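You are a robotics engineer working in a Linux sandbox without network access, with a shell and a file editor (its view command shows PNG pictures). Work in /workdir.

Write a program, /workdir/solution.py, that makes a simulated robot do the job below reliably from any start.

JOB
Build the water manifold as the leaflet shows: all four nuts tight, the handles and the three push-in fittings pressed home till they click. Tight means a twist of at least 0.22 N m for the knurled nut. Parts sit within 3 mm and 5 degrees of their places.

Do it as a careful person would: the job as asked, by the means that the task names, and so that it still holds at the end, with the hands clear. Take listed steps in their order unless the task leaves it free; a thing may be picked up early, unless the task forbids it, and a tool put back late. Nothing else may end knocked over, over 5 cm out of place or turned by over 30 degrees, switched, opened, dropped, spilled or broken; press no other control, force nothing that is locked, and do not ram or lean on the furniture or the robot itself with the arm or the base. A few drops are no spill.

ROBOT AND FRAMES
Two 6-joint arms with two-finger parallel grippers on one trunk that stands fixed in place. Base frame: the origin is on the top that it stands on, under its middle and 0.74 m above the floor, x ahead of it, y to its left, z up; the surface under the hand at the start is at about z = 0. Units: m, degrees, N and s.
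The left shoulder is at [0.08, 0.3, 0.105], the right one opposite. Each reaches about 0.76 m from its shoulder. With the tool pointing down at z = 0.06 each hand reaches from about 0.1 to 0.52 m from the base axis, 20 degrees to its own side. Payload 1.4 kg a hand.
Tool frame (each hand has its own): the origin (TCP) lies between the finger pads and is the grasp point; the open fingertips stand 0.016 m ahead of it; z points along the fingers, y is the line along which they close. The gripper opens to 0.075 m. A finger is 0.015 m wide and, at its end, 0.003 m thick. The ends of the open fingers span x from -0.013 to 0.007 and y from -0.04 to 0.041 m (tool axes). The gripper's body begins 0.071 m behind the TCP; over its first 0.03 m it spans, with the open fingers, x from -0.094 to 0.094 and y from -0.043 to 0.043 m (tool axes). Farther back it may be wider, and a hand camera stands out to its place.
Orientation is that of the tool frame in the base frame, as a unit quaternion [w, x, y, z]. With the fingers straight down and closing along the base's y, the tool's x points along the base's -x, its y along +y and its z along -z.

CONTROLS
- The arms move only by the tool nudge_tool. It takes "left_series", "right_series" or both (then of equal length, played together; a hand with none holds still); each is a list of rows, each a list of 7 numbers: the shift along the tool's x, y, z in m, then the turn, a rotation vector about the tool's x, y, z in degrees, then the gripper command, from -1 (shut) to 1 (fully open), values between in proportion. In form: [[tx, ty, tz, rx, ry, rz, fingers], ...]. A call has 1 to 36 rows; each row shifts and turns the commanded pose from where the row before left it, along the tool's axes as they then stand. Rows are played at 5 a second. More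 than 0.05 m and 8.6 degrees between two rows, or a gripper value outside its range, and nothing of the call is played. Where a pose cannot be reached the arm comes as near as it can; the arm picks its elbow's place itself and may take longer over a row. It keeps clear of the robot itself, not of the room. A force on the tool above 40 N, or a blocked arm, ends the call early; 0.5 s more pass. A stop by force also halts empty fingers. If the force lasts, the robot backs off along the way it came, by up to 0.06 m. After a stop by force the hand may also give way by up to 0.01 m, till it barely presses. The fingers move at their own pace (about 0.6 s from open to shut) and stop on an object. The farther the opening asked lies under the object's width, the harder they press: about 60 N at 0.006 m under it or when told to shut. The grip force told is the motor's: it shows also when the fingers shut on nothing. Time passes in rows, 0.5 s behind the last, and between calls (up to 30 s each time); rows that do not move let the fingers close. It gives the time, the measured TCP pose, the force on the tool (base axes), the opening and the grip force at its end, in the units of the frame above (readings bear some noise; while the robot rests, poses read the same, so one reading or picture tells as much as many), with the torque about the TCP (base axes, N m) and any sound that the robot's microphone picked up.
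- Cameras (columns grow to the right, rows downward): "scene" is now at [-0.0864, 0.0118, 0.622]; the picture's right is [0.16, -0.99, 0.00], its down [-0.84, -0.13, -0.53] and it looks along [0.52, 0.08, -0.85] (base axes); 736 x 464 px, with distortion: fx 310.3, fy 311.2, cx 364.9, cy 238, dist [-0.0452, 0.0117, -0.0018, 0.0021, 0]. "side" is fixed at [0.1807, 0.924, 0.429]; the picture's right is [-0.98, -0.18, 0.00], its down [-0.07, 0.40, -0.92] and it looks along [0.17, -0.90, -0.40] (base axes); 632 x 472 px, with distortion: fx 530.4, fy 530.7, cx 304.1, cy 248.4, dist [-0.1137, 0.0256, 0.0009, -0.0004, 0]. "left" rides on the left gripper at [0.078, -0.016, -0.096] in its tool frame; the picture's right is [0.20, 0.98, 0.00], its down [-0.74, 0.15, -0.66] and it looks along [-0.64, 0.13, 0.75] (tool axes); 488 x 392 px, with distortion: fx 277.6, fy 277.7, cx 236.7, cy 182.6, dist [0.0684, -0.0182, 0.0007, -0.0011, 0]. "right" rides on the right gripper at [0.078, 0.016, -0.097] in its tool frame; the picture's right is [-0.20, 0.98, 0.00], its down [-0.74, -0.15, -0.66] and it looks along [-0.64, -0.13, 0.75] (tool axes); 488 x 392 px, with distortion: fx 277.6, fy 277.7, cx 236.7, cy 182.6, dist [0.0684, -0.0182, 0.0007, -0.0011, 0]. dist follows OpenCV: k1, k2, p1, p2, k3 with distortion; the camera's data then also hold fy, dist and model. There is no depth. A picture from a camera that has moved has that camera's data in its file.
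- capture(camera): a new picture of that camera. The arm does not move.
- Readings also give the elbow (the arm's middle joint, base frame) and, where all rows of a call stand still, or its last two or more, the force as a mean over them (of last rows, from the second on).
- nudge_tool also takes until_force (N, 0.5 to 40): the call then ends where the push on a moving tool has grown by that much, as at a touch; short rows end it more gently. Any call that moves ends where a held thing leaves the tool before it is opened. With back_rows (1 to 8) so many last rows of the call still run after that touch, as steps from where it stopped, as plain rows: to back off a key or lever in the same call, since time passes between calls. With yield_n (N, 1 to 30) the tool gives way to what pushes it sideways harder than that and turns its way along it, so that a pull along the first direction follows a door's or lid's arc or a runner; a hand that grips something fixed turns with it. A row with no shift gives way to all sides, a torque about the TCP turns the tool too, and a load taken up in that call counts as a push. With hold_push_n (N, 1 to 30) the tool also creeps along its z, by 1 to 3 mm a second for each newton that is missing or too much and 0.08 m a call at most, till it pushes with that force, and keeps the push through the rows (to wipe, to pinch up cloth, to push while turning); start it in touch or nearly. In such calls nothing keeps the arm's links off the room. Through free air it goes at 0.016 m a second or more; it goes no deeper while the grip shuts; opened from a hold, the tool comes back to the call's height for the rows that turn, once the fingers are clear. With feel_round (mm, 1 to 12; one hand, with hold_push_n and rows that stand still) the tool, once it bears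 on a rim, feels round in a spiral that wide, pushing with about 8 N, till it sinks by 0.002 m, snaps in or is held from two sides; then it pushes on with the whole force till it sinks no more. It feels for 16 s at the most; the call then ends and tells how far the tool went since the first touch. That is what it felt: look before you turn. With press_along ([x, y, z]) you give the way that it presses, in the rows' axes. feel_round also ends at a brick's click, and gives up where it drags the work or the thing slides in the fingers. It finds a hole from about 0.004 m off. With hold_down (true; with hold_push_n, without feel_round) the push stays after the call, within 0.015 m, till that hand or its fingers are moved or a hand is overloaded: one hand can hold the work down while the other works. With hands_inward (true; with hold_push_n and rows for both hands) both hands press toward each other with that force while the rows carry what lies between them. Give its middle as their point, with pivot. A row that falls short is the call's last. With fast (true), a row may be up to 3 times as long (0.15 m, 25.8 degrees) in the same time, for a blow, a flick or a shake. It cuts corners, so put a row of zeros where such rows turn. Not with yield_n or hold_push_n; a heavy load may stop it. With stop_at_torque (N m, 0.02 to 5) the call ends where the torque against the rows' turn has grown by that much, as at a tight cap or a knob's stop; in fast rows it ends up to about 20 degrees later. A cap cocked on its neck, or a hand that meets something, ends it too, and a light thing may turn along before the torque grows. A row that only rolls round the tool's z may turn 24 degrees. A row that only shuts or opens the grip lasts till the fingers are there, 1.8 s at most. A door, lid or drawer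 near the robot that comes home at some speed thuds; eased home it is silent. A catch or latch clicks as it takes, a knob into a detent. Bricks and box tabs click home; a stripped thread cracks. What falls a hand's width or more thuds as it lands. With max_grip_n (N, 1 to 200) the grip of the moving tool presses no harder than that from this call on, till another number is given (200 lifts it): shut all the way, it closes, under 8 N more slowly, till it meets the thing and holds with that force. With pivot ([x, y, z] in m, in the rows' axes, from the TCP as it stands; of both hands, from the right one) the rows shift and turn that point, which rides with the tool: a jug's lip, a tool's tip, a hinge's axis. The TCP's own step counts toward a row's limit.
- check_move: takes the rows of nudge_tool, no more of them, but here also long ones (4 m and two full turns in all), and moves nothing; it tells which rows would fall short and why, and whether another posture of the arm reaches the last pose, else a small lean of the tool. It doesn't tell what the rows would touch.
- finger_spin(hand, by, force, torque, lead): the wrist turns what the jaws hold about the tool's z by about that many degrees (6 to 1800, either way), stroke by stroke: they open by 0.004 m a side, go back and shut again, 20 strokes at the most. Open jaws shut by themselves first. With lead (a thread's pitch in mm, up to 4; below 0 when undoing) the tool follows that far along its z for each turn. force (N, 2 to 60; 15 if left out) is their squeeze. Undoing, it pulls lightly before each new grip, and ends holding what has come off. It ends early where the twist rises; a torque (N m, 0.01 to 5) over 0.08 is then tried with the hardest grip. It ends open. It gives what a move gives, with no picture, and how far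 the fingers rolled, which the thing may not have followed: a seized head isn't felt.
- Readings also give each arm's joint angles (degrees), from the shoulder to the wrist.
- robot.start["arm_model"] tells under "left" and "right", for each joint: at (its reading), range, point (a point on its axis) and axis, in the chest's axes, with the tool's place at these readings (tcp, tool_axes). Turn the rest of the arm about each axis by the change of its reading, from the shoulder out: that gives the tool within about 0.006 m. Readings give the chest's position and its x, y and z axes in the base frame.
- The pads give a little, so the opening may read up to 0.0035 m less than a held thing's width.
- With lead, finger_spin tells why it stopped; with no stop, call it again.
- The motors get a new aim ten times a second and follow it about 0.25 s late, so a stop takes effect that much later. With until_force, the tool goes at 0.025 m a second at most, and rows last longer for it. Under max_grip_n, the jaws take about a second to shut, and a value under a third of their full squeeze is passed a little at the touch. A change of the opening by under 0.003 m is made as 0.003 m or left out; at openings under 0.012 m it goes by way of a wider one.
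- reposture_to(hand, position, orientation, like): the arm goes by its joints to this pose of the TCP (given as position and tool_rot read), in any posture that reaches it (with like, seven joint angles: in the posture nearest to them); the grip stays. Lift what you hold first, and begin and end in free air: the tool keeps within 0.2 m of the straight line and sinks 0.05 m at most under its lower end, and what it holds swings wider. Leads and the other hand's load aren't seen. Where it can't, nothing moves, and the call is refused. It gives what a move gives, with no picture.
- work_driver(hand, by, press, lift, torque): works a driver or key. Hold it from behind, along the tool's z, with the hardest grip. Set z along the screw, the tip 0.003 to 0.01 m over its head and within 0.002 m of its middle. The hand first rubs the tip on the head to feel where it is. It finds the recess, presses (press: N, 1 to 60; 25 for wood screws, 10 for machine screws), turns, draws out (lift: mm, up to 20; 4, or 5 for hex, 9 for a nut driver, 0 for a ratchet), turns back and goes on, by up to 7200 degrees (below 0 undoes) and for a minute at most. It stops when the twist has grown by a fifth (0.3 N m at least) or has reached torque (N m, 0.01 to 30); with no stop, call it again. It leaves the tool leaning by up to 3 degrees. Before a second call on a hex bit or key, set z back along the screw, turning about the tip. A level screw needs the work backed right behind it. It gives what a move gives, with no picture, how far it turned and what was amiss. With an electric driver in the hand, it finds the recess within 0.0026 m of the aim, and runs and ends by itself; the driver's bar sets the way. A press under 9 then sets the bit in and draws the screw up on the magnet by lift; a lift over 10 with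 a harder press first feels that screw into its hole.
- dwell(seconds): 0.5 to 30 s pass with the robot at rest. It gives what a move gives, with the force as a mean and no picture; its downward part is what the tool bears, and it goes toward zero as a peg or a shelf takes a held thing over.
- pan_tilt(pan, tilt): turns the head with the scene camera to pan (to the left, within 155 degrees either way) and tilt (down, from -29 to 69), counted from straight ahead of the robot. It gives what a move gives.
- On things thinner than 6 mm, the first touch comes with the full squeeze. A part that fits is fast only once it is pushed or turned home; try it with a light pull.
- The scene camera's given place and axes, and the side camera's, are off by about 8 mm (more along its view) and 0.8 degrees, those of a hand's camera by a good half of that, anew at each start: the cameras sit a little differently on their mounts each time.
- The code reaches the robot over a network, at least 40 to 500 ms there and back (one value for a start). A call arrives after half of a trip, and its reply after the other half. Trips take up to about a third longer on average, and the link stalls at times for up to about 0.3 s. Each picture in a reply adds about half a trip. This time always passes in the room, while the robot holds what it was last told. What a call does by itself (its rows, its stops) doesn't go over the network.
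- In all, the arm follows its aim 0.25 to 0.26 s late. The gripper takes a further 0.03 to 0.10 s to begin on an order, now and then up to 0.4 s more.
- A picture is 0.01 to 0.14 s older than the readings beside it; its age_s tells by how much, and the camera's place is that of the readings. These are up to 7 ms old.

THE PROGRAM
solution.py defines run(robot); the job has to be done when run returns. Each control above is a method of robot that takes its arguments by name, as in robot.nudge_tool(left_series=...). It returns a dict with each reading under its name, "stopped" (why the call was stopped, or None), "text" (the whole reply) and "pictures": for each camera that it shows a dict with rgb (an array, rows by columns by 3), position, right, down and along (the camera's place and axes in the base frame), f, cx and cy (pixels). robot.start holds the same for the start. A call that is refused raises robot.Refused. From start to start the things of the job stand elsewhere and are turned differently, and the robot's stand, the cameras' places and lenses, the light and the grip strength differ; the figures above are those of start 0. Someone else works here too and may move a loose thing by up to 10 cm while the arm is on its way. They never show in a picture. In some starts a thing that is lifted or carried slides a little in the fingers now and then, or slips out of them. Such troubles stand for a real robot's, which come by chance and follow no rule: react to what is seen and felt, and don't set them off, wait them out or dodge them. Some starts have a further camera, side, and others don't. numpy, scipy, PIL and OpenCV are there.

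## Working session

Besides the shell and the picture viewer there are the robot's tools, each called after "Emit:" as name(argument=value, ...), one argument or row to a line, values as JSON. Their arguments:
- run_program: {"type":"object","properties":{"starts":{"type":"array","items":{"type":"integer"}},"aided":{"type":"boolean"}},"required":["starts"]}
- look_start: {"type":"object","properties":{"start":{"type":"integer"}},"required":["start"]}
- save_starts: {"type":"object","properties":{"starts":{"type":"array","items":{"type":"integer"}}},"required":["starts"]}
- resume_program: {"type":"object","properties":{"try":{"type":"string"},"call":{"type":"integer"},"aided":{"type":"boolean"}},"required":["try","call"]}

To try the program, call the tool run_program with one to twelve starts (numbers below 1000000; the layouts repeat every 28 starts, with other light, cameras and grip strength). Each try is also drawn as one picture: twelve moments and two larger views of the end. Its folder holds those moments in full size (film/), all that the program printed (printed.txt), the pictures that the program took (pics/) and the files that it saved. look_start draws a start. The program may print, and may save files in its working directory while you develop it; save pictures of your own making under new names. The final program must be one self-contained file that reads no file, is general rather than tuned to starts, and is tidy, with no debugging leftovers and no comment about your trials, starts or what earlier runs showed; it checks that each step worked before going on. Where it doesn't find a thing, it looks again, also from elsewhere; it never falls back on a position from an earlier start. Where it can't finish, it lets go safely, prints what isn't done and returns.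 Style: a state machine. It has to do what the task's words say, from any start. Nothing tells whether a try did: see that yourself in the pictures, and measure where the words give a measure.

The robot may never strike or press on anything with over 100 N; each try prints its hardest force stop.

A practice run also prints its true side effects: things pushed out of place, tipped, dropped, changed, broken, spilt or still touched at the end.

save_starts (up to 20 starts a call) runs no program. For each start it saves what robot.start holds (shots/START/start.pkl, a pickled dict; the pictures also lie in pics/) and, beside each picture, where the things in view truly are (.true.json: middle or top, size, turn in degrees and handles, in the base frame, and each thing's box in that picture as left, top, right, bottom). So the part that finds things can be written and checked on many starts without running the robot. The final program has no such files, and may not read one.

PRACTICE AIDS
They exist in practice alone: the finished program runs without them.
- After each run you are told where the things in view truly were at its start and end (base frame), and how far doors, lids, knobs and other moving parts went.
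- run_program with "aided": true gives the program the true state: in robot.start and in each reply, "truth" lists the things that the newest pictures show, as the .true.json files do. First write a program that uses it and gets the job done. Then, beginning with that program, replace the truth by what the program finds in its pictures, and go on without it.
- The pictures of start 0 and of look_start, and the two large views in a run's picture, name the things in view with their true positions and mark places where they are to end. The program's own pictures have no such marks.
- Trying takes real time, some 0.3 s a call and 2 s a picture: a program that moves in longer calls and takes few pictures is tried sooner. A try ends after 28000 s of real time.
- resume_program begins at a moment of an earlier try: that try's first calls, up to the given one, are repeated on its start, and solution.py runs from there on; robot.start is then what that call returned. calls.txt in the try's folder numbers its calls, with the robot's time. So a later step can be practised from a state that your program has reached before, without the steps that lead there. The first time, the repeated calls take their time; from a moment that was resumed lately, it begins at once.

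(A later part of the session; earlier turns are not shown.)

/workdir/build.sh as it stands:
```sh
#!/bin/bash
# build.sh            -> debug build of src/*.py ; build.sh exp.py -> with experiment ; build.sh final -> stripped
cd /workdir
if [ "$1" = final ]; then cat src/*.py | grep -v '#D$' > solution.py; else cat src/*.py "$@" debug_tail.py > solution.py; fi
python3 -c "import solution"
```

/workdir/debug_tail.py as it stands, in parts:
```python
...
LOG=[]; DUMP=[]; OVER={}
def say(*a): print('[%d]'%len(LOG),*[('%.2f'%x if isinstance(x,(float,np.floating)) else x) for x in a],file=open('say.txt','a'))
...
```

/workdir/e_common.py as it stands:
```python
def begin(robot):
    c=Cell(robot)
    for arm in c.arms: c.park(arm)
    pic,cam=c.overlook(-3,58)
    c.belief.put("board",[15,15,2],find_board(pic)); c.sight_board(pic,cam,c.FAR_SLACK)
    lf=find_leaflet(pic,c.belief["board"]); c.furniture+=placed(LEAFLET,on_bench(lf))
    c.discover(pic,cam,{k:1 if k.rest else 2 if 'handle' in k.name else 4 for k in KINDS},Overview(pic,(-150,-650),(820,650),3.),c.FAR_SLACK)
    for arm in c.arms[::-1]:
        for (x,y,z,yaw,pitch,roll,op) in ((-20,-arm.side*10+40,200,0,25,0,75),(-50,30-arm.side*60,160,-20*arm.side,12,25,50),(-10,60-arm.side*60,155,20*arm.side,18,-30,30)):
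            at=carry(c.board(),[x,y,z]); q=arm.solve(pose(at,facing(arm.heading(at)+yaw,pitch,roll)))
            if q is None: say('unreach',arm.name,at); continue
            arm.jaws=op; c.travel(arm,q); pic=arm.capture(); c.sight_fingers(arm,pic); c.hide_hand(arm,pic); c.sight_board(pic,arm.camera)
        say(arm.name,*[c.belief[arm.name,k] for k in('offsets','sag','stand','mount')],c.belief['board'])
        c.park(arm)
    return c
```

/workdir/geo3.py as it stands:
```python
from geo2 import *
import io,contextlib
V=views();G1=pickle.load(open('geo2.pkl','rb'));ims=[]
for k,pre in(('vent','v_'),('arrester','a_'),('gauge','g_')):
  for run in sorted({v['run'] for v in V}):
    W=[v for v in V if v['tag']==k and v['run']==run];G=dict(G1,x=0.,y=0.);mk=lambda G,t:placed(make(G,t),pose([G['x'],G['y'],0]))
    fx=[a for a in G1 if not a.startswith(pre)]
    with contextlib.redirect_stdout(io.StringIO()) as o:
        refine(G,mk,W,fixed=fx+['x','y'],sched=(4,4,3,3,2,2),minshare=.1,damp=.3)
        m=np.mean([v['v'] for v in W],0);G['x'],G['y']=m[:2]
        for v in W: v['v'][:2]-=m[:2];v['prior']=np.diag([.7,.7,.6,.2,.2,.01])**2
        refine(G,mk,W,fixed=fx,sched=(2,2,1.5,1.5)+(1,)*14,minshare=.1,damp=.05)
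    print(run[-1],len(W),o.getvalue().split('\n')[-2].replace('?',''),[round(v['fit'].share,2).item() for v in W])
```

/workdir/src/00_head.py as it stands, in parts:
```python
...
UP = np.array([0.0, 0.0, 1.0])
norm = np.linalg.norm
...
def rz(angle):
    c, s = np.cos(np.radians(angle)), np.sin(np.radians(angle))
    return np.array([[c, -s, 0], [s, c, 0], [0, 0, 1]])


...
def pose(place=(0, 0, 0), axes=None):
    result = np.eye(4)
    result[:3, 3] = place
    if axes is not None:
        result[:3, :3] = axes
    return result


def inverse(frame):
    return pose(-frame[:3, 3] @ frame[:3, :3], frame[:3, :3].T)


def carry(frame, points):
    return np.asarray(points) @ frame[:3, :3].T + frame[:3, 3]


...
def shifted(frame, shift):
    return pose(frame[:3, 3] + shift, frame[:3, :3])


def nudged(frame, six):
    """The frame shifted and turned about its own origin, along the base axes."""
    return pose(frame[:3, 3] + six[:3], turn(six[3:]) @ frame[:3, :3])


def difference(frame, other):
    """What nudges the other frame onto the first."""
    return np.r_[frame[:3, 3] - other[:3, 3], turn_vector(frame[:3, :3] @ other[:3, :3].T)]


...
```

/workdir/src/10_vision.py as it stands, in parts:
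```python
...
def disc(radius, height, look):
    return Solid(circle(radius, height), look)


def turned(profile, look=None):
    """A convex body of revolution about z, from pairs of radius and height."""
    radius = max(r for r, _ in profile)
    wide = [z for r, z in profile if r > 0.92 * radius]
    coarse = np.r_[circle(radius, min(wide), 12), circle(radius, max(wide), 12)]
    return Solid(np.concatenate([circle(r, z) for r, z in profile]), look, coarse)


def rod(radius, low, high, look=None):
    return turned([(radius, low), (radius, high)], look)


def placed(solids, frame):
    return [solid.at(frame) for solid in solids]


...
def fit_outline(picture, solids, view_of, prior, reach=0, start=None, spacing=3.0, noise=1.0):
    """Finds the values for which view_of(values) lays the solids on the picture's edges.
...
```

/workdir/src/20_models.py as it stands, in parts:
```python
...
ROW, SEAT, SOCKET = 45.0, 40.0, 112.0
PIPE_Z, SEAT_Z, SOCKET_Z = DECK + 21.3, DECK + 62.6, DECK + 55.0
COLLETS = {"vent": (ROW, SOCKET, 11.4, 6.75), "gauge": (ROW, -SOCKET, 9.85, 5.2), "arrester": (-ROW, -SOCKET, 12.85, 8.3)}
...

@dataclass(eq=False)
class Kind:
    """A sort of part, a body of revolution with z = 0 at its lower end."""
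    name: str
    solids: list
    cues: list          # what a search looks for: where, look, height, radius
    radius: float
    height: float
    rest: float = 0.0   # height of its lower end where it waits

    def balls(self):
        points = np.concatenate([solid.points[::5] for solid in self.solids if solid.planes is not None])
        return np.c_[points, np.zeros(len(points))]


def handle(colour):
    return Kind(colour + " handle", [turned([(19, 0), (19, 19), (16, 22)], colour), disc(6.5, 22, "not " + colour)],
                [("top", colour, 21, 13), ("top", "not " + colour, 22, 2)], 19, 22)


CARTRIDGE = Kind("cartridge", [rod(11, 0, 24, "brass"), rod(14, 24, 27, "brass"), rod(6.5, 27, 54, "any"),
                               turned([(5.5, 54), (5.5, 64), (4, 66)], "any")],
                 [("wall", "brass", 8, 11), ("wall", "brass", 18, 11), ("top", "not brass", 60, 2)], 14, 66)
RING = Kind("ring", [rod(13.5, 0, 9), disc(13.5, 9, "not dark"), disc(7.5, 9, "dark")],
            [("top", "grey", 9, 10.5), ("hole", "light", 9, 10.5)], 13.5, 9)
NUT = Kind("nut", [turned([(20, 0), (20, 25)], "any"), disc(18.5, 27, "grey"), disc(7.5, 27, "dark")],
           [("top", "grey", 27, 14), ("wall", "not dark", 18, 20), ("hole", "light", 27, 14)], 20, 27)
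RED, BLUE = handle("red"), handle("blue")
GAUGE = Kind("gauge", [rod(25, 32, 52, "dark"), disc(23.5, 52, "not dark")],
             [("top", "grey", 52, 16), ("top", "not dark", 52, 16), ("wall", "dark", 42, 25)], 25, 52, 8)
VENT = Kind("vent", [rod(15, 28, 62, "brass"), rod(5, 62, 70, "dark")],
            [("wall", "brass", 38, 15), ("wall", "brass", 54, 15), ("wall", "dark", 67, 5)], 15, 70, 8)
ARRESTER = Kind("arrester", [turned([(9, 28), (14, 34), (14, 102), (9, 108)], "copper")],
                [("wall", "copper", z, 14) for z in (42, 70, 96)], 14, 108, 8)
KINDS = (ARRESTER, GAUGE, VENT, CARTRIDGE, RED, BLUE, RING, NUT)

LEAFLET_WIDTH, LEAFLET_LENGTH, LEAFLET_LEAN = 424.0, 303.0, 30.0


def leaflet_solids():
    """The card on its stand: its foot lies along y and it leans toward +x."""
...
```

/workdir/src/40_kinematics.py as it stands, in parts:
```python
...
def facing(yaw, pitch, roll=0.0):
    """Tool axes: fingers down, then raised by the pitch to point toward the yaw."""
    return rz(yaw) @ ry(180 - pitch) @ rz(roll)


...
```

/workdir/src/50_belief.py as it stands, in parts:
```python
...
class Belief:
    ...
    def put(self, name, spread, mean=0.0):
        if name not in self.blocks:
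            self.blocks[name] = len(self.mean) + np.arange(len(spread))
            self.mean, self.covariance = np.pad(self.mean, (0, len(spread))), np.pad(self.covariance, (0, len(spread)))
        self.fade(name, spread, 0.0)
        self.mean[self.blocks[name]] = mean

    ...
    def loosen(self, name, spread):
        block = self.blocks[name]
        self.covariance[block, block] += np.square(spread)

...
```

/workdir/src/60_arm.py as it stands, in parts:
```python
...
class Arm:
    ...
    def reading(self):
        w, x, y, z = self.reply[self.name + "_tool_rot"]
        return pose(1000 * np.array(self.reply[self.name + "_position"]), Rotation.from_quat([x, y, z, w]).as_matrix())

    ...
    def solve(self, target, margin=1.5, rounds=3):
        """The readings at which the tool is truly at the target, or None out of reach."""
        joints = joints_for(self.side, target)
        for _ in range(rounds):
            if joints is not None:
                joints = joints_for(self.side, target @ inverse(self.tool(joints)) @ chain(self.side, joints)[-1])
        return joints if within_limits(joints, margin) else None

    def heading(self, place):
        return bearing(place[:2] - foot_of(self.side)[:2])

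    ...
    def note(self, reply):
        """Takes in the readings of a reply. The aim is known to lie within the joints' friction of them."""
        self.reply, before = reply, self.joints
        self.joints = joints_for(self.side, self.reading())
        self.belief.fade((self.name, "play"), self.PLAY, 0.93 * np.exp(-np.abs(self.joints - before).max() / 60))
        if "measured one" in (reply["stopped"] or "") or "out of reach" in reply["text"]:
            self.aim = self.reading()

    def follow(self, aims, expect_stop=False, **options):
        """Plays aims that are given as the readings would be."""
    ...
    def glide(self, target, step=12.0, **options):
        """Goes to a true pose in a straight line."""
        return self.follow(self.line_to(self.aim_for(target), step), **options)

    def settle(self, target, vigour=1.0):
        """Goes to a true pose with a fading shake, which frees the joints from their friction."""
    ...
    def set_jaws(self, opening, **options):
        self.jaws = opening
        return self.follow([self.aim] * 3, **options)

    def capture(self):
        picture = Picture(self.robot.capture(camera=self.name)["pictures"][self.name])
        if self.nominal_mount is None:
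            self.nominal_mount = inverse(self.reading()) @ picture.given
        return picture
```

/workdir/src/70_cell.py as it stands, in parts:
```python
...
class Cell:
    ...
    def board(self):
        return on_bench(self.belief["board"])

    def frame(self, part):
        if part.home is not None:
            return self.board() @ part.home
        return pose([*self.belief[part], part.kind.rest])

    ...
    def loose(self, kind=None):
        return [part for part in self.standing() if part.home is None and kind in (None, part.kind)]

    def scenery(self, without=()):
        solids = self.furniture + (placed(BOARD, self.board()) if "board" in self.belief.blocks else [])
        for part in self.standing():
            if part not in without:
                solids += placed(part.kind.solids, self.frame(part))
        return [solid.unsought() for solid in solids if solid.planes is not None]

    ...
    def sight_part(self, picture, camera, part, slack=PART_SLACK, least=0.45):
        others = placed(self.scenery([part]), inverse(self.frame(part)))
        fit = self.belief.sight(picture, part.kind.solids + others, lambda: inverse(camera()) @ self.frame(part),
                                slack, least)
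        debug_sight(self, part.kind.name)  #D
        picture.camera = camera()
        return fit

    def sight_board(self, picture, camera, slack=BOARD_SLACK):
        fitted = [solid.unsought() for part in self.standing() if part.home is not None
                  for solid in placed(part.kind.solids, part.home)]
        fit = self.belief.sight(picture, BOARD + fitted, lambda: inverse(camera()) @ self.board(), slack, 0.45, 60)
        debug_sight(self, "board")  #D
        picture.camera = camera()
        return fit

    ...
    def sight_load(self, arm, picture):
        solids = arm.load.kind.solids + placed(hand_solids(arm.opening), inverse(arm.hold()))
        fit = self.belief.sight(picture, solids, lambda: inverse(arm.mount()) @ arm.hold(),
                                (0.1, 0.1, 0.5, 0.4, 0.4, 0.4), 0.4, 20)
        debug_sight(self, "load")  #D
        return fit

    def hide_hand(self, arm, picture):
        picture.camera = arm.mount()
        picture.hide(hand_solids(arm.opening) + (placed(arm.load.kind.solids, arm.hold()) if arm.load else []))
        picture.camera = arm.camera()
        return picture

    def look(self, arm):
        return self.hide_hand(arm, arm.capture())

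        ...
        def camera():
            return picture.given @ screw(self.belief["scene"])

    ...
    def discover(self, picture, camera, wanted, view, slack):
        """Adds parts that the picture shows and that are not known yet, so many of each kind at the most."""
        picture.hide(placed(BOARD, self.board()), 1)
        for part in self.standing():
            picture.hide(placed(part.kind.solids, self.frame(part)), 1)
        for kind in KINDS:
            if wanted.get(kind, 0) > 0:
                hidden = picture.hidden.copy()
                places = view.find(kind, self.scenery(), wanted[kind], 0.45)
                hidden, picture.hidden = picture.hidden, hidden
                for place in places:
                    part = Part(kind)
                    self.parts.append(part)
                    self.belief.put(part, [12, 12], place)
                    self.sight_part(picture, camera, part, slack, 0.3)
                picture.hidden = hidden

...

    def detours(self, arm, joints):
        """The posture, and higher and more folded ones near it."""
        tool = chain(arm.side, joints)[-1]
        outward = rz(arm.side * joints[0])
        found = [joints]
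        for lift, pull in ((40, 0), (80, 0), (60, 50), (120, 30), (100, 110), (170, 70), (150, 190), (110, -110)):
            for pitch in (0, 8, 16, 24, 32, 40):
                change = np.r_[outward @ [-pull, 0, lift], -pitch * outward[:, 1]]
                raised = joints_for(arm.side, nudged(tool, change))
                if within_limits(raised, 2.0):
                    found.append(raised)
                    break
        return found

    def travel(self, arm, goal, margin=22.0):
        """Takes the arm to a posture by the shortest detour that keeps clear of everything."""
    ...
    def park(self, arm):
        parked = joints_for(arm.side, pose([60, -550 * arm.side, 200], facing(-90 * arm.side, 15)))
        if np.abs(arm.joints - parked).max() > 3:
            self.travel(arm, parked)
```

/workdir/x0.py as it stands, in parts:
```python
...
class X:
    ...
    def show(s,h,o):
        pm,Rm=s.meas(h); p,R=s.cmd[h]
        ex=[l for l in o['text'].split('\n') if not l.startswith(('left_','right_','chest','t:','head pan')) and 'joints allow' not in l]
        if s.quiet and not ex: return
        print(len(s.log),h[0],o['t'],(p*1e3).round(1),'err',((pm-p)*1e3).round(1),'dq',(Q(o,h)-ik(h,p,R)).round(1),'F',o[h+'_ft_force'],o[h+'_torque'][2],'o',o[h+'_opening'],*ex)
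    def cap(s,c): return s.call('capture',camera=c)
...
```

```bash
cd /workdir && python3 - <<'E'
s=open('src/20_models.py').read()
a=s.index('@dataclass(eq=False)');b=s.index('KINDS = ')
s=s[:a]+'''@dataclass(eq=False)
class Kind:
    """A sort of part, a body of revolution with z = 0 at its lower end."""
    name: str
    solids: list
    cues: list          # what a search looks for: where, look, height, radius
    radius: float
    height: float
    width: float        # where it is gripped,
    band: tuple         # and between which heights
    rest: float = 0.0   # height of its lower end where it waits

    def balls(self):
        points = np.concatenate([solid.points[::5] for solid in self.solids if solid.planes is not None])
        return np.c_[points, np.zeros(len(points))]

    def hold(self, pitch):
        """Its pose in a tool of this pitch: the fingertips reach down to the lower edge of the band."""
        axes, (low, high) = facing(0, pitch), self.band
        height = low - (axes @ [5, 0, 16])[2]
        middle, way = axes @ [-1, 0, 0] + UP * height, axes[:, 2]
        middle += way * ((low + high) / 2 - middle[2]) / way[2]
        return inverse(pose([-middle[0], 0, height], axes))


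def handle(colour):
    return Kind(colour + " handle",
                [turned([(18.6, 0), (19.2, 18.5), (16.2, 22)], colour), disc(7, 22.6, "not " + colour)],
                [("top", colour, 21, 13), ("top", "not " + colour, 22, 2)], 19, 22, 38, (3, 18))


CARTRIDGE = Kind("cartridge",
                 [rod(10.6, 0.4, 26, "brass"), rod(13.7, 26, 29, "brass"), rod(6.9, 29, 52.4, "any"),
                  turned([(5.4, 52.4), (5.4, 63.6), (4.15, 66)], "any"), disc(4.15, 66, "any")],
                 [("wall", "brass", 8, 11), ("wall", "brass", 18, 11), ("top", "not brass", 60, 2)],
                 14, 66, 14, (32, 52))
RING = Kind("ring", [rod(13.53, 1, 9, "any"), disc(13.53, 9, "not dark"), disc(7.3, 9, "dark")],
            [("top", "grey", 9, 10.5), ("hole", "light", 9, 10.5)], 13.5, 9, 27, (1.2, 9))
NUT = Kind("nut", [turned([(19.45, 0), (19.15, 27)], "any"), disc(19.05, 27, "any"), disc(7.33, 27, "dark")],
           [("top", "grey", 27, 14), ("wall", "not dark", 18, 20), ("hole", "light", 27, 14)], 20, 27, 39, (8, 27))
RED, BLUE = handle("red"), handle("blue")
GAUGE = Kind("gauge", [rod(5, 0, 32.5), rod(25, 32.5, 52.2, "dark"), disc(23.6, 52.2, "not dark")],
             [("top", "grey", 52, 16), ("top", "not dark", 52, 16), ("wall", "dark", 42, 25)], 25, 52, 50, (33, 52), 8)
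VENT = Kind("vent", [rod(6.5, 0, 24), rod(17, 24, 52, "any"), disc(17, 52, "any"), rod(6, 52, 62, "dark|not brass")],
            [("wall", "brass", 32, 17), ("wall", "brass", 45, 17), ("wall", "dark", 58, 6)], 17, 62, 34, (28, 52), 8)
ARRESTER = Kind("arrester", [rod(8, 0, 30), turned([(13.8, 31), (13.8, 101), (9, 108)], "any"), disc(9, 108, "any")],
                [("wall", "copper", z, 14) for z in (42, 70, 96)], 14, 108, 28, (45, 75), 8)
'''+s[b:]
open('src/20_models.py','w').write(s)
s=open('src/70_cell.py').read()
s=s.replace("return pose([*self.belief[part], part.kind.rest])","return pose(self.belief[part])")
s=s.replace("self.belief.put(part, [12, 12], place)","self.belief.put(part, [12, 12, 5 if kind.rest else 0], [*place, kind.rest])")
s=s.replace('''    def detours(''','''    def stance(self, arm, kind, hold, place, rise, opening, obstacles, upright=True):
        """The best heading for handling a part at a place and so far above it, and what that costs."""
        best = (np.inf, None)
        for swivel in (0, 12, -12, 25, -25, 40, -40, 55, -55, 70, -70, 85, -85, 100, -100):
            cost = 1.5 * abs(swivel / 90) ** 1.5
            yaw = arm.heading(place) + swivel
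            tool = pose(place, rz(yaw)) @ inverse(hold)
            way = UP if upright else -tool[:3, 2]
            postures = [arm.solve(shifted(tool, way * rise * share), 2.0, 1) for share in (1, 0.4, 0) if cost < best[0]]
            if postures and all(joints is not None for joints in postures):
                room = min(self.room(arm, joints, obstacles, opening) for joints in postures)
                cost += 60 / room ** 1.5 if room > 2 else np.inf
                best = min(best, (cost, yaw), key=lambda one: one[0])
        return best

    def detours(''')
open('src/70_cell.py','w').write(s)
E
cat >> e_common.py <<'E'
STEM_TOP=SEAT_Z-26+66
def slot(kind,x,y):
    z,entry={CARTRIDGE:(SEAT_Z-26,SEAT_Z),RING:(SEAT_Z+3,STEM_TOP),NUT:(SEAT_Z-6,STEM_TOP),RED:(STEM_TOP-16,STEM_TOP),BLUE:(STEM_TOP-16,STEM_TOP)}.get(kind,(SOCKET_Z-16,SOCKET_Z))
    return np.array([x,y,z]),entry-z
def st(arm,tag):
    r=arm.reply; low=(arm.tool()@arm.hold()) if arm.nominal_hold is not None else arm.tool()
    say(tag,'low',low[:3,3],'tilt',np.degrees(low[:2,2]),'lag',difference(arm.reading(),arm.aim),'F',r[arm.name+'_ft_force'],'T',r[arm.name+'_torque'],'open',arm.opening,r[arm.name+'_grip_force'])
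def tru(c,kind,at):
    for l in LOG[::-1]:
        if l[0]=='capture':
            for t in l[2].get('truth') or []:
                p=1e3*np.array(t.get('centre',t.get('top')))
                if norm(p[:2]-at[:2])<20: say('   truth',{k:v for k,v in t.items() if k not in('box','size')})
            return
def plan(c,kind,home,depth):
    best=(np.inf,)
    at=carry(c.board(),home)
    for arm in c.arms:
        for pitch in (10,14,18,22,26,30):
            hold=kind.hold(pitch); c2,_=c.stance(arm,kind,hold,at+UP*3,depth+8,kind.width+10,c.scenery([p for p in c.parts if norm(c.frame(p)[:2,3]-at[:2])<5]))
            if c2==np.inf: continue
            for p in c.loose(kind):
                c1,yaw=c.stance(arm,kind,hold,c.frame(p)[:3,3],max(kind.height-kind.band[0]+10,30),kind.width+16,c.scenery([p]),bool(kind.rest))
                best=min(best,(c1+c2+((pitch-10)/10)**2,arm,pitch,p,yaw),key=lambda b:b[0])
    say('plan',kind.name,home,best[0],*((best[1].name,best[2],c.belief[best[3]],best[4]) if best[1:] else ()))
    return best[1:]
def pick(c,arm,pitch,p,yaw,**grip):
    kind=p.kind;hold=kind.hold(pitch);rise=max(kind.height-kind.band[0]+10,30)
    def T(up):
        t=pose(c.frame(p)[:3,3],rz(yaw))@inverse(hold); return shifted(t,up*(UP if kind.rest else -t[:3,2]))
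    for o in c.arms:
        if o is not arm: c.park(o)
    arm.jaws=75; c.travel(arm,arm.solve(T(rise)))
    if not c.sight_part(c.look(arm),arm.camera,p).accepted: c.parts.remove(p); return False
    arm.jaws=kind.width+16; arm.settle(T(rise),.7); arm.glide(T(6),6)
    if not c.sight_part(c.look(arm),arm.camera,p).accepted: say('lost')
    arm.settle(T(0),.3); say('grasp err',difference(arm.tool(),T(0)),c.belief[p])
    arm.nominal_hold=inverse(arm.tool())@pose(c.frame(p)[:3,3],rz(yaw)); arm.nominal_hold[1,3]=0
    c.belief.put((arm.name,'hold'),[1,1,.8,1.5,1.5,.1])
    arm.set_jaws(0,**grip); arm.load=p; st(arm,'gripped')
    c.sight_load(arm,arm.capture())
    arm.glide(shifted(arm.tool(),T(rise)[:3,3]-T(0)[:3,3]),5); st(arm,'lifted')
    c.belief.loosen((arm.name,'hold'),[1,.3,.5,1,2,0]); c.sight_load(arm,arm.capture()); say('hold',c.belief[arm.name,'hold'])
    return True
def align(c,arm,home,depth):
    kind=arm.load.kind;at=carry(c.board(),home)
    _,yaw=c.stance(arm,kind,arm.hold(),at+UP*3,depth+5,kind.width+10,c.scenery([p for p in c.parts if norm(c.frame(p)[:2,3]-at[:2])<5]))
    T=lambda up:pose(carry(c.board(),home)+UP*up,rz(yaw))@inverse(arm.hold())
    c.travel(arm,arm.solve(T(depth+10),.5))
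    for up,v in((10,1),(5,.6),(5,.6),(5,.6)):
        arm.settle(T(depth+up),v); pic=arm.capture(); c.belief.loosen((arm.name,'hold'),[.5,.1,.3,.3,1,0]); c.sight_load(arm,pic); c.hide_hand(arm,pic); c.sight_board(pic,arm.camera)
        e=difference(arm.tool(),T(depth+up)); say('align',e,'hold',c.belief[arm.name,'hold'])
        if up==5 and norm(e[:2])<.6: break
    say('target',carry(c.board(),home))
    return T
def release(c,arm,home,T,depth):
    p=arm.load; arm.set_jaws(p.kind.width+12); arm.load=None; p.home=pose(home); st(arm,'released')
    arm.glide(T(depth+5),5); arm.set_jaws(75); inspect(c,arm,p)
def inspect(c,arm,p):
    pic=c.look(arm); c.sight_board(pic,arm.camera); V=inverse(arm.camera()); F=c.frame(p)
    f=fit_outline(pic,p.kind.solids+placed(c.scenery([p]),inverse(F)),lambda v:V@nudged(F,v),np.diag([.5,.5,4,1,1,.1])**2,reach=18)
    say('inspect',p.kind.name,f.share,f.values,'z',F[2,3]+f.values[2]); tru(c,p.kind,F[:3,3])
def down(arm,T,ups,**k):
    for u in ups: arm.glide(T(u),2,expect_stop=True,**k); st(arm,'down %.0f'%u)
def fetch(c,kind,x,y,**grip):
    home,depth=slot(kind,x,y)
    while True:
        arm,*rest=plan(c,kind,home,depth)
        if pick(c,arm,*rest,**grip): return arm,home,depth,align(c,arm,home,depth)
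E
cat > e2.py <<'E'
def run(robot):
    c=begin(robot); x,y=-ROW,SEAT
    for kind in (CARTRIDGE,RING,NUT,RED):
        arm,home,depth,T=fetch(c,kind,x,y); p=arm.load
        down(arm,T,[depth,depth-5,depth/2,0,-4])
        if kind is RED:
            arm.follow([arm.aim]*15,expect_stop=True,hold_push_n=28); st(arm,'pushed'); arm.aim=arm.reading()
        release(c,arm,home,T,depth)
        if kind is NUT:
            c.park(c.arms[0]); arm=c.arms[1]; at=carry(c.board(),home); G=lambda up,pitch:pose(at+UP*up,rz(arm.heading(at)))@inverse(NUT.hold(pitch))
            arm.jaws=55; c.travel(arm,arm.solve(G(50,12))); arm.settle(G(30,8)); c.sight_board(c.look(arm),arm.camera)
            V=pose(carry(c.board(),home)+UP*25,facing(arm.heading(at),0)); arm.settle(V,.6); c.sight_board(c.look(arm),arm.camera); arm.settle(V,.4)
            arm.nominal_hold=None; st(arm,'round nut')
            for k in range(4):
                arm.note(robot.finger_spin(hand=arm.name,by=720,force=20,torque=.35,lead=1.5)); st(arm,'spun')
                if arm.reply['stopped'] or 'twist' in arm.reply['text']: break
            arm.aim=arm.reading(); arm.set_jaws(55); st(arm,'still'); arm.glide(G(45,12),5); arm.set_jaws(75); inspect(c,arm,p)
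    for kind in (GAUGE,VENT,ARRESTER):
        arm,home,depth,T=fetch(c,kind,*COLLETS[kind.name][:2])
        down(arm,T,[depth,depth-5,depth/2,0,-4])
        arm.follow([arm.aim]*15,expect_stop=True,hold_push_n=28); st(arm,'pushed'); arm.aim=arm.reading()
        release(c,arm,home,T,depth+(50 if kind is ARRESTER else 15))
    for arm in c.arms: c.park(arm)
E
./build.sh e_common.py e2.py
```

```text
(no output)
```

Emit:
run_program(
  starts=[1,9],
  aided=true,
)

```text
start 1: the program ran to its end; ended at 479 s after 169 calls; force stops 1, the hardest at 96 N; side effects: none; picture: runs/009_start1/film.png
truly, at the start (base frame, m): valve cartridge middle [0.436, 0.119, 0.033], turned -119.0 degrees; packing ring middle [0.174, 0.043, 0.005], turned -57.0 degrees; valve cartridge middle [0.39, -0.34, 0.033], turned -80.0 degrees; packing ring middle [0.186, 0.175, 0.005], turned -108.0 degrees; valve cartridge middle [0.483, 0.171, 0.033], turned -81.0 degrees; packing ring middle [0.279, 0.142, 0.005], turned -89.0 degrees; valve cartridge middle [0.339, -0.45, 0.033], turned -53.0 degrees; packing ring middle [0.357, 0.103, 0.005], turned -107.0 degrees; knurled nut middle [0.345, 0.277, 0.014], turned -54.0 degrees; valve handle middle [0.257, 0.38, 0.011], turned -93.0 degrees; knurled nut middle [0.214, -0.308, 0.014], turned -81.0 degrees; valve handle middle [0.356, 0.381, 0.011], turned -109.0 degrees; knurled nut middle [0.275, 0.287, 0.014], turned -86.0 degrees; valve handle middle [0.538, -0.291, 0.011], turned -81.0 degrees; knurled nut middle [0.312, -0.366, 0.014], turned -93.0 degrees; valve handle middle [0.43, -0.466, 0.011], turned -91.0 degrees
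truly, at the end (base frame, m): valve cartridge middle [0.436, 0.119, 0.033], turned -119.0 degrees; packing ring middle [0.174, 0.043, 0.005], turned -57.0 degrees; valve cartridge middle [0.39, -0.34, 0.033], turned -80.0 degrees; packing ring middle [0.265, -0.061, 0.09], turned -133.0 degrees; valve cartridge middle [0.483, 0.171, 0.033], turned -81.0 degrees; packing ring middle [0.279, 0.142, 0.005], turned -89.0 degrees; valve cartridge middle [0.265, -0.06, 0.089], turned 23.0 degrees; packing ring middle [0.357, 0.103, 0.005], turned -107.0 degrees; knurled nut middle [0.265, -0.06, 0.093], turned 168.0 degrees; valve handle middle [0.257, 0.38, 0.011], turned -93.0 degrees; knurled nut middle [0.214, -0.308, 0.014], turned -81.0 degrees; valve handle middle [0.356, 0.381, 0.011], turned -109.0 degrees; knurled nut middle [0.275, 0.287, 0.014], turned -86.0 degrees; valve handle middle [0.538, -0.291, 0.011], turned -81.0 degrees; knurled nut middle [0.312, -0.366, 0.014], turned -93.0 degrees; valve handle middle [0.265, -0.06, 0.121], turned -20.0 degrees
solution.py", line 931, in set_jaws
    return self.follow([self.aim] * 3, **options)
           ~~~~~~~~~~~^^^^^^^^^^^^^^^^^^^^^^^^^^^
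  File "solution.py", line 885, in follow
    raise Trouble(self.reply["stopped"])
<run_path>.Trouble: stopped in row 1 (right hand): the force on the tool passed its limit at 96 N (the readings are from after the stop); the commanded pose is now the measured one

start 9: the program ran to its end; ended at 204 s after 67 calls; force stops 0; side effects: mf core3 on the floor; picture: runs/009_start9/film.png
truly, at the start (base frame, m): valve cartridge middle [0.377, 0.135, 0.033], turned -101.0 degrees; packing ring middle [0.182, 0.112, 0.005], turned -60.0 degrees; valve cartridge middle [0.452, -0.219, 0.033], turned -108.0 degrees; packing ring middle [0.12, 0.154, 0.005], turned -124.0 degrees; valve cartridge middle [0.433, 0.182, 0.033], turned -111.0 degrees; packing ring middle [0.288, 0.108, 0.005], turned -71.0 degrees; valve cartridge middle [0.411, -0.403, 0.033], turned -98.0 degrees; packing ring middle [0.326, 0.158, 0.005], turned -75.0 degrees; knurled nut middle [0.362, 0.267, 0.014], turned -77.0 degrees; valve handle middle [0.199, 0.287, 0.011], turned -52.0 degrees; knurled nut middle [0.297, -0.33, 0.014], turned -110.0 degrees; valve handle middle [0.367, 0.448, 0.011], turned -127.0 degrees; knurled nut middle [0.467, 0.359, 0.014], turned -97.0 degrees; valve handle middle [0.479, -0.285, 0.011], turned -74.0 degrees; knurled nut middle [0.338, -0.408, 0.014], turned -97.0 degrees; valve handle middle [0.414, -0.332, 0.011], turned -118.0 degrees
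truly, at the end (base frame, m): valve cartridge middle [0.377, 0.135, 0.033], turned -101.0 degrees; packing ring middle [0.182, 0.112, 0.005], turned -60.0 degrees; valve cartridge middle [0.452, -0.219, 0.033], turned -108.0 degrees; packing ring middle [0.12, 0.154, 0.005], turned -124.0 degrees; valve cartridge middle [0.433, 0.182, 0.033], turned -111.0 degrees; packing ring middle [0.288, 0.108, 0.005], turned -71.0 degrees; valve cartridge middle [-0.588, 0.139, -0.725], turned 62.0 degrees; packing ring middle [0.326, 0.158, 0.005], turned -75.0 degrees; knurled nut middle [0.362, 0.267, 0.014], turned -77.0 degrees; valve handle middle [0.199, 0.287, 0.011], turned -52.0 degrees; knurled nut middle [0.297, -0.33, 0.014], turned -110.0 degrees; valve handle middle [0.367, 0.448, 0.011], turned -127.0 degrees; knurled nut middle [0.467, 0.359, 0.014], turned -97.0 degrees; valve handle middle [0.479, -0.285, 0.011], turned -74.0 degrees; knurled nut middle [0.338, -0.408, 0.014], turned -97.0 degrees; valve handle middle [0.414, -0.332, 0.011], turned -118.0 degrees
ne 1183, in <lambda>
    T=lambda up:pose(carry(c.board(),home)+UP*up,rz(yaw))@inverse(arm.hold())
                                                 ~~^^^^^
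  File "solution.py", line 30, in rz
    c, s = np.cos(np.radians(angle)), np.sin(np.radians(angle))
                  ~~~~~~~~~~^^^^^^^
TypeError: loop of ufunc does not support argument 0 of type NoneType which has no callable radians method
```

```bash
cd /workdir && sed -n '/plan/,$p' runs/009_start1/say.txt | grep -v 'see board ok' | grep -v '^  ' | tr -s ' ' | cut -c1-330 | head -120
```

```text
[25] plan cartridge [-45. 40. 54.6] 2.37 right 10 [ 345.8 -449.7 0. ] -27.64
[27] see cartridge ok 0.77 n150 vis0.78 m2 [ 4.7 -1.1 -1.4 0.1 -0.4 -0.4]
[30] see cartridge ok 0.76 n179 vis0.79 m1 [-0.2 0.2 0.1 -0.2 -0.4 -0.5]
[31] grasp err [-0.8 0.9 0.1 0. 0.1 0. ] [ 347.6 -446.6 0. ]
[32] gripped low [ 348. -445.8 0. ] tilt [ 0. -0.] lag [-0. 0.9 0.1 0. 0. 0. ] F [-1.1, 0.3, -0.1] T [-0.02, -0.02, 0.01] open 13.00 50.00
[33] see load ok 0.68 n125 vis0.60 m0 [-0.2 0.3 -0. -0.1 0.1 0.1]
[34] lifted low [ 340.1 -441.7 38.6] tilt [ 0.5 -0.3] lag [-0.8 0.5 -4.8 0.4 0.6 0.1] F [-4.3, 1.3, -4.1] T [-0.04, -0.12, 0.02] open 13.00 49.50
[35] see load ok 0.76 n148 vis0.63 m1 [-0.1 0.4 -0.6 -0.6 -0. -0. ]
[35] hold [ 0.3 -0.2 -0.7 0.1 -0.6 -0. ]
[39] see load ok 0.71 n138 vis0.63 m0 [ 0. -0.1 -0.3 -0.2 0. 0. ]
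[39] align [-0.3 -1.3 -2.9 -0.2 -0. -0.2] hold [ 0.6 -0.2 -0.8 0.1 -0.8 -0. ]
[41] see load ok 0.72 n140 vis0.62 m0 [ 0. 0.1 -0.2 -0.2 -0. -0. ]
[41] align [-0.2 0.3 0.4 0.3 -0. -0. ] hold [ 0.7 -0.1 -0.9 0.1 -0.9 -0. ]
[41] target [275.7 -58.4 54.6]
[42] down 26 low [275.2 -59. 82.3] tilt [0.1 0. ] lag [-0.5 -0.6 1.6 -0. 0.1 -0.1] F [0.9, 0.5, 0.9] T [-0.05, 0.05, 0.03] open 13.00 50.10
[43] down 21 low [275.7 -59. 77.3] tilt [0.1 0. ] lag [ 0. -0.6 1.7 -0. 0.1 -0.2] F [0.2, 1.1, 0.0] T [-0.04, 0.06, -0.01] open 13.00 49.80
[44] down 13 low [276.1 -58.8 68.6] tilt [ 0. -0.1] lag [ 0.4 -0.5 0.9 0.1 0. -0.1] F [3.0, 5.6, 2.8] T [-0.1, 0.12, -0.12] open 13.00 50.30
[45] down 0 low [275.9 -58.7 57.7] tilt [-0.1 -0.2] lag [ 0. -0.4 3. 0.2 -0.1 -0.1] F [1.3, 2.2, 2.1] T [-0.05, -0.04, -0.04] open 13.00 49.80
[46] down -4 low [275.8 -58.4 57.6] tilt [-0.1 -0.3] lag [-0. -0.4 6.9 0.3 -0.1 -0.1] F [0.3, 1.7, 4.8] T [0.02, -0.04, -0.04] open 13.00 50.30
[47] released low [275. -59.5 54.3] tilt [-0. -0.3] lag [-0.8 -1.4 3.6 0.3 -0. -0.1] F [0.1, 0.1, 0.9] T [-0.06, 0.04, -0.03] open 25.90 0.00
[50] inspect cartridge 0.68 [-0.2 -0.2 2.7 0.2 -0.3 -0. ] z 57.29
[50] truth {'name': 'valve cartridge', 'centre': [0.265, -0.06, 0.089], 'yaw': 22.0, 'tilt': 0, 'foot_top_z': [0.056, 0.122]}
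[50] plan ring [-45. 40. 83.6] 3.18 right 10 [198. 176.3 0. ] 73.84
[53] see ring ok 0.88 n152 vis1.00 m1 [ 2.6 0.9 0.2 -0.4 0.1 0. ]
[56] see ring ok 0.78 n147 vis1.00 m2 [ 0.5 0.5 0.5 -0.7 -0. -0.1]
[57] grasp err [ 0.4 0.5 2.8 0.2 -0.1 -0.1] [197. 177.8 0. ]
[58] gripped low [197.4 177.8 -0.6] tilt [ 0.1 -0.3] lag [ 0.5 -0.1 -0.1 0.3 0. -0.2] F [1.4, 3.6, 1.2] T [-0.02, 0.05, 0.0] open 25.90 49.80
[59] see load ok 0.68 n116 vis0.88 m1 [-0.6 0.5 0.2 -0.8 -0.3 -0.3]
[60] lifted low [196.2 171.9 23.1] tilt [-0.6 -0.2] lag [-0.5 -0.7 -5.9 -0.6 0.1 0.1] F [-0.2, -1.7, -2.0] T [0.08, 0.01, -0.02] open 25.90 50.40
[61] see load ok 0.50 n88 vis0.91 m0 [-0. -0. 0. -0.5 0.2 0.2]
[61] hold [ 0.1 -0.5 -0.1 0.4 -1.2 -0. ]
[65] see load ok 0.66 n118 vis0.91 m1 [ 0.1 0. -0.1 -0.8 0.2 0.2]
[65] align [-1.2 -0.4 -1.4 0.5 -0.5 -0.1] hold [ 0.3 -0.5 -0.1 0.3 -2. 0. ]
[67] see load ok 0.68 n123 vis0.91 m0 [ 0. -0. 0.1 -0.3 0.1 0.1]
[67] align [0.2 0.6 0.1 0.3 0. 0.1] hold [ 0.3 -0.6 -0.1 0.2 -2.3 0. ]
[67] target [276.1 -58.5 83.6]
[68] down 37 low [275. -58. 121.1] tilt [ 0.2 -0.1] lag [-1. 0.5 0.5 0.1 0.2 0.2] F [6.5, 5.9, 2.6] T [0.02, -0.01, 0.06] open 25.90 50.20
[69] down 32 low [275.4 -58.6 115.7] tilt [ 0.2 -0.1] lag [-0.6 -0.1 0. 0.1 0.2 0.1] F [1.2, 2.0, 1.0] T [-0.08, 0.03, -0.01] open 25.90 50.30
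[70] down 18 low [276. -57.5 102.5] tilt [ 0. -0.3] lag [-0.1 0.9 0.4 0.3 0. 0.1] F [2.0, 3.1, 2.2] T [-0.07, 0.12, 0.01] open 25.90 49.90
[71] down 0 low [275.8 -57.7 85.2] tilt [ 0. -0.3] lag [-0.3 0.7 1.5 0.3 0. 0. ] F [1.4, 0.7, 0.3] T [-0.08, 0.07, 0.0] open 25.90 49.80
[72] down -4 low [276.2 -57.7 83.3] tilt [-0.1 -0.3] lag [ 0.1 0.7 3.6 0.3 -0.1 0. ] F [1.4, 2.5, 1.2] T [0.01, -0.04, -0.03] open 25.90 50.20
[73] released low [275. -59. 81.7] tilt [ 0.3 -0. ] lag [-1. -0.5 2.1 0. 0.3 0. ] F [1.5, 1.7, 1.1] T [-0.05, 0.07, 0.01] open 38.90 0.00
[76] inspect ring 0.78 [-0.6 0. -0.1 0.5 -0.3 -0. ] z 83.46
[76] truth {'name': 'packing ring', 'centre': [0.264, -0.06, 0.09], 'yaw': -133.0, 'tilt': 0, 'foot_top_z': [0.085, 0.094]}
[76] truth {'name': 'valve cartridge', 'centre': [0.264, -0.06, 0.089], 'yaw': 23.0, 'tilt': 0, 'foot_top_z': [0.056, 0.122]}
[76] plan nut [-45. 40. 74.6] 2.19 left 14 [357.7 279.6 0. ] -3.91
[81] see nut ok 0.76 n218 vis1.00 m8 [ 1.1 -4.4 -7.5 -0.3 -0.2 -0.2]
[84] see nut ok 0.72 n218 vis1.00 m5 [ 1.2 -0.5 -0.5 -0.3 -0.1 -0.1]
[85] grasp err [-0.5 -0.6 1. -0.1 0.1 0.1] [351. 279.8 0. ]
[86] gripped low [351. 279.1 -0.1] tilt [-0.1 0. ] lag [ 0.1 -0.4 0.3 -0. -0.2 -0. ] F [-0.8, -0.4, 0.3] T [0.03, 0.03, -0.02] open 38.90 50.40
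[87] see load ok 0.82 n251 vis1.00 m0 [ 0.2 0.3 -0.1 -0.2 -0.1 -0. ]
[88] lifted low [341.6 279.5 23.9] tilt [ 0.2 -0. ] lag [-2. -0.4 -5.3 0. 0.6 -0.2] F [0.5, 0.4, -5.8] T [-0.02, -0.18, -0.06] open 38.90 50.00
[89] see load ok 0.85 n260 vis1.00 m0 [ 0.1 0. 0.3 -0.2 0.1 0.1]
[89] hold [-0.2 0.3 -0.1 -0.1 -0.4 0. ]
[93] see load ok 0.82 n252 vis1.00 m1 [ 0.1 0.1 -0.5 0. 0.2 0.3]
[93] align [ 0.2 1.4 -1.9 0.4 -0.3 -0.2] hold [-0.1 0.2 -0.3 -0.3 -0.3 0. ]
[95] see load ok 0.82 n253 vis1.00 m0 [ 0. 0. -0.1 -0.1 0. 0.1]
[95] align [ 0.3 0. -0. 0.2 -0.2 0.1] hold [-0.1 0.2 -0.4 -0.4 -0.4 0. ]
[95] target [275.7 -59.1 74.6]
[96] down 46 low [275.9 -59.4 120.1] tilt [ 0.2 -0.1] lag [ 0.3 -0.3 -0.5 0.1 0.2 0.1] F [1.6, -2.6, -0.8] T [0.1, -0.01, 0.01] open 38.90 50.60
[97] down 41 low [275.6 -60. 113.8] tilt [ 0.1 -0.2] lag [-0. -1. -1.8 0.2 0.1 -0. ] F [2.0, -3.8, 2.8] T [0.09, 0.07, 0.02] open 38.90 50.10
[98] down 23 low [275.4 -58.6 95.5] tilt [ 0.2 -0.2] lag [-0.2 0.4 -2.1 0.2 0.2 0.1] F [2.0, -2.5, -0.5] T [0.04, 0.02, 0.02] open 38.90 49.90
[99] down 0 low [274.6 -58.3 80.2] tilt [ 0. -0.2] lag [-1. 0.8 5.6 0.2 0. 0. ] F [3.6, -6.4, 5.3] T [0.37, 0.04, -0.04] open 38.40 47.60
[100] down -4 low [274.7 -58.3 80.1] tilt [-0.2 0.3] lag [-0.9 1. 9.4 -0.3 -0.2 -0. ] F [0.9, -1.9, 3.0] T [0.4, -0.09, -0.01] open 38.40 48.10
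[101] released low [274.7 -58.3 80.3] tilt [-0.3 0.2] lag [-1. 1. 9.6 -0.2 -0.3 -0.2] F [-0.6, -0.2, 0.5] T [-0.02, 0.03, 0.01] open 51.60 0.00
[104] inspect nut 0.84 [-0.6 0.6 6.3 -0.5 -0.5 0. ] z 80.87
[104] truth {'name': 'packing ring', 'centre': [0.265, -0.061, 0.09], 'yaw': -133.0, 'tilt': 0, 'foot_top_z': [0.085, 0.094]}
[104] truth {'name': 'valve cartridge', 'centre': [0.265, -0.061, 0.089], 'yaw': 23.0, 'tilt': 0, 'foot_top_z': [0.056, 0.122]}
[104] truth {'name': 'knurled nut', 'centre': [0.265, -0.06, 0.093], 'yaw': -93.0, 'tilt': 0, 'foot_top_z': [0.08, 0.107]}
[114] round nut low [275.8 -58.8 99.2] tilt [ 0. -0.2] lag [-0.1 0.1 -0. -0.1 -0. 0. ] F [0.9, 0.5, 0.7] T [-0.01, 0.0, 0.01] open 54.70 0.00
[115] >> finger_spin fingers rolled: 103.0 | strokes: 5 | stopped: the arm has no room for the strokes
[115] spun low [277.3 -65.3 96.2] tilt [-0.2 -0.1] lag [ -2. -5.1 -8. -3.8 -5.9 -126.6] F [-0.5, 1.1, -0.4] T [-0.05, -0.13, 0.05] open 38.90 19.20
[116] still low [277.2 -65.3 96.1] tilt [-0.2 -0.1] lag [-0.1 0. -0.1 0. 0. 0. ] F [1.0, 1.1, 0.5] T [-0.01, -0.01, 0.09] open 54.70 0.00
[119] inspect nut 0.85 [-0.6 -0.5 6. 0.4 -0.8 -0. ] z 80.60
[119] truth {'name': 'packing ring', 'centre': [0.265, -0.061, 0.09], 'yaw': -133.0, 'tilt': 0, 'foot_top_z': [0.085, 0.094]}
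[119] truth {'name': 'valve cartridge', 'centre': [0.265, -0.061, 0.089], 'yaw': 23.0, 'tilt': 0, 'foot_top_z': [0.056, 0.122]}
[119] truth {'name': 'knurled nut', 'centre': [0.265, -0.06, 0.093], 'yaw': 168.0, 'tilt': 0, 'foot_top_z': [0.079, 0.106]}
[119] plan red handle [-45. 40. 104.6] 0.49 right 10 [ 440. -463.1 0. ] -23.23
[122] see red handle ok 0.92 n124 vis0.96 m2 [ 0.4 -1.1 1.6 0.6 0. -0.1]
[125] see red handle ok 0.90 n139 vis0.96 m1 [ 0.6 0.1 0.6 -0.4 -0.2 -0.1]
[126] grasp err [-0.5 -1.4 1.5 -0.1 -0.3 -0.3] [ 440.8 -463. 0. ]
[127] gripped low [ 440.4 -464. 0.1] tilt [ 0. -0.] lag [ 0. 0.1 0.2 0. -0.1 -0.1] F [-0.5, -1.1, 0.3] T [0.02, -0.03, 0.05] open 36.70 49.70
[128] see load ok 0.88 n119 vis0.80 m1 [-0.4 0.3 0.5 -0.7 0. 0. ]
[129] lifted low [ 435.8 -462.2 24.6] tilt [0. 0.1] lag [ 0.2 0.3 -4.8 0.2 0.5 -0.1] F [-0.2, 0.2, -1.5] T [0.0, -0.03, 0.02] open 36.70 50.00
[130] see load ok 0.90 n123 vis0.81 m0 [ 0. 0. 0.2 -0.1 0.3 0.3]
[130] hold [-0.3 -0.5 0.2 -0.2 -0.7 0. ]
[134] see load ok 0.87 n123 vis0.84 m0 [-0. -0. 0.2 -0.2 -0. -0.1]
[134] align [ 0.5 1.4 -0.6 -0. -0. -0.1] hold [-0.3 -0.6 0.3 -0.1 -0.9 0. ]
[136] see load ok 0.79 n112 vis0.84 m0 [-0. 0. 0. -0.2 -0. -0. ]
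[136] align [-0.2 -0.2 -0.1 0.1 -0. -0.2] hold [-0.2 -0.6 0.3 -0. -1.1 -0. ]
[136] target [275.5 -59.1 104.6]
[137] down 16 low [275.9 -59.3 122.4] tilt [-0.1 -0.1] lag [ 0.3 -0.3 1.7 0.1 -0.1 -0.2] F [1.2, 1.4, 1.2] T [-0.07, 0.08, -0.02] open 36.70 50.00
[138] down 11 low [275.9 -59.4 116.7] tilt [ 0. -0.1] lag [ 0.4 -0.4 1. 0.1 0. -0.1] F [3.5, 4.2, 3.9] T [-0.11, 0.1, 0.02] open 36.70 49.90
[139] down 8 low [275.2 -59. 113.6] tilt [0.1 0.1] lag [-0.3 0.1 1. -0.1 0.1 -0.1] F [1.4, 1.3, 0.7] T [-0.04, 0.06, -0.01] open 36.70 50.60
[140] down 0 low [275.4 -58.3 110.1] tilt [-0. -0.1] lag [-0.1 0.6 5.4 0.1 -0.1 -0.1] F [4.1, 4.1, 7.9] T [-0.04, 0.03, 0.0] open 36.70 50.00
[141] down -4 low [275.7 -58.4 109.9] tilt [-0.5 -0.7] lag [ 0.1 0.3 9. 0.7 -0.5 -0.1] F [1.0, 1.1, 9.2] T [-0.05, 0.09, 0.04] open 36.70 50.40
[142] >> nudge_tool heard: snap
[142] pushed low [275.9 -58.6 103.5] tilt [-2.4 -2.7] lag [-0.4 -0.4 1.8 2.7 -2.4 -0.2] F [-2.6, -1.0, 26.2] T [0.03, -0.07, -0.01] open 36.70 49.60
[143] released low [275.9 -59.4 56.2] tilt [1. 1.1] lag [ 0.8 1.2 -45.9 -3.8 3.4 0. ] F [1.2, 1.6, 0.9] T [-0.08, 0.05, -0.02] open 49.70 0.10
[146] inspect red handle 0.77 [-0. -0.5 5.1 0.6 -0.7 -0. ] z 109.72
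[146] truth {'name': 'packing ring', 'centre': [0.265, -0.061, 0.09], 'yaw': -133.0, 'tilt': 0, 'foot_top_z': [0.085, 0.094]}
[146] truth {'name': 'valve cartridge', 'centre': [0.265, -0.06, 0.089], 'yaw': 23.0, 'tilt': 0, 'foot_top_z': [0.056, 0.122]}
[146] truth {'name': 'knurled nut', 'centre': [0.265, -0.06, 0.093], 'yaw': 168.0, 'tilt': 0, 'foot_top_z': [0.079, 0.106]}
[146] truth {'name': 'valve handle', 'centre': [0.265, -0.06, 0.121], 'yaw': -20.0, 'tilt': 0, 'foot_top_z': [0.11, 0.132]}
[146] plan gauge [ 45. -112. 57.] 1.64 right 10 [ 472.8 -167.4 7.2] 57.80
[149] see gauge ok 0.83 n248 vis0.97 m2 [-1.7 -2.1 0.3 1.1 0.1 -0.1]
[152] see gauge ok 0.83 n241 vis1.00 m1 [-0.3 -0.2 0.2 0.9 -0.2 0. ]
[153] grasp err [-0.2 -0.4 -1.5 -0. 0.2 0. ] [ 473.5 -169.1 5.4]
[154] gripped low [ 473.3 -168.9 5.5] tilt [-0. 0.] lag [-0.2 -0.2 -0.5 0. 0.1 0.2] F [0.9, 0.2, 0.5] T [0.01, -0.01, -0.01] open 48.50 49.90
[155] see load ok 0.77 n203 vis0.91 m2 [-0.3 0.4 0.2 0.9 0.1 0.1]
[156] lifted low [ 473.5 -168.8 32.7] tilt [0.8 0.6] lag [-0.1 0.3 -2.9 -0.1 0.2 0. ] F [-5.0, -0.3, -2.6] T [0.0, -0.05, 0.02] open 48.50 49.60
[157] see load ok 0.78 n218 vis0.97 m0 [ 0. -0.1 0.2 0.2 0. 0.1]
[157] hold [-1. -0.6 0.1 -0.4 0.9 0. ]
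[160] see load ok 0.74 n200 vis0.93 m0 [ 0. -0.1 0.2 0.1 0. 0.1]
[160] align [ 0.9 -0.6 -2.4 0.3 0.3 0.1] hold [-1.1 -0.6 0.2 -0.4 1. 0. ]
[162] see load ok 0.75 n205 vis0.95 m0 [ 0. -0. 0. 0.1 0. 0. ]
[162] align [-0.6 -0.1 -0.3 -0.1 0.1 -0.3] hold [-1.1 -0.6 0.2 -0.4 1. 0. ]
[162] target [ 366. -210.3 57. ]
[163] down 16 low [ 365. -210.9 73.3] tilt [ 0.2 -0. ] lag [-0.9 -0.7 0.4 0. 0.2 -0.1] F [2.6, 0.7, 1.2] T [-0.04, 0.07, 0.0] open 48.50 50.10
[164] down 11 low [ 365.4 -210.5 69.3] tilt [0.1 0.1] lag [-0.5 -0.2 1.3 -0.1 0.1 -0.1] F [2.0, 0.3, -0.3] T [-0.02, 0.04, -0.03] open 48.50 50.20
```

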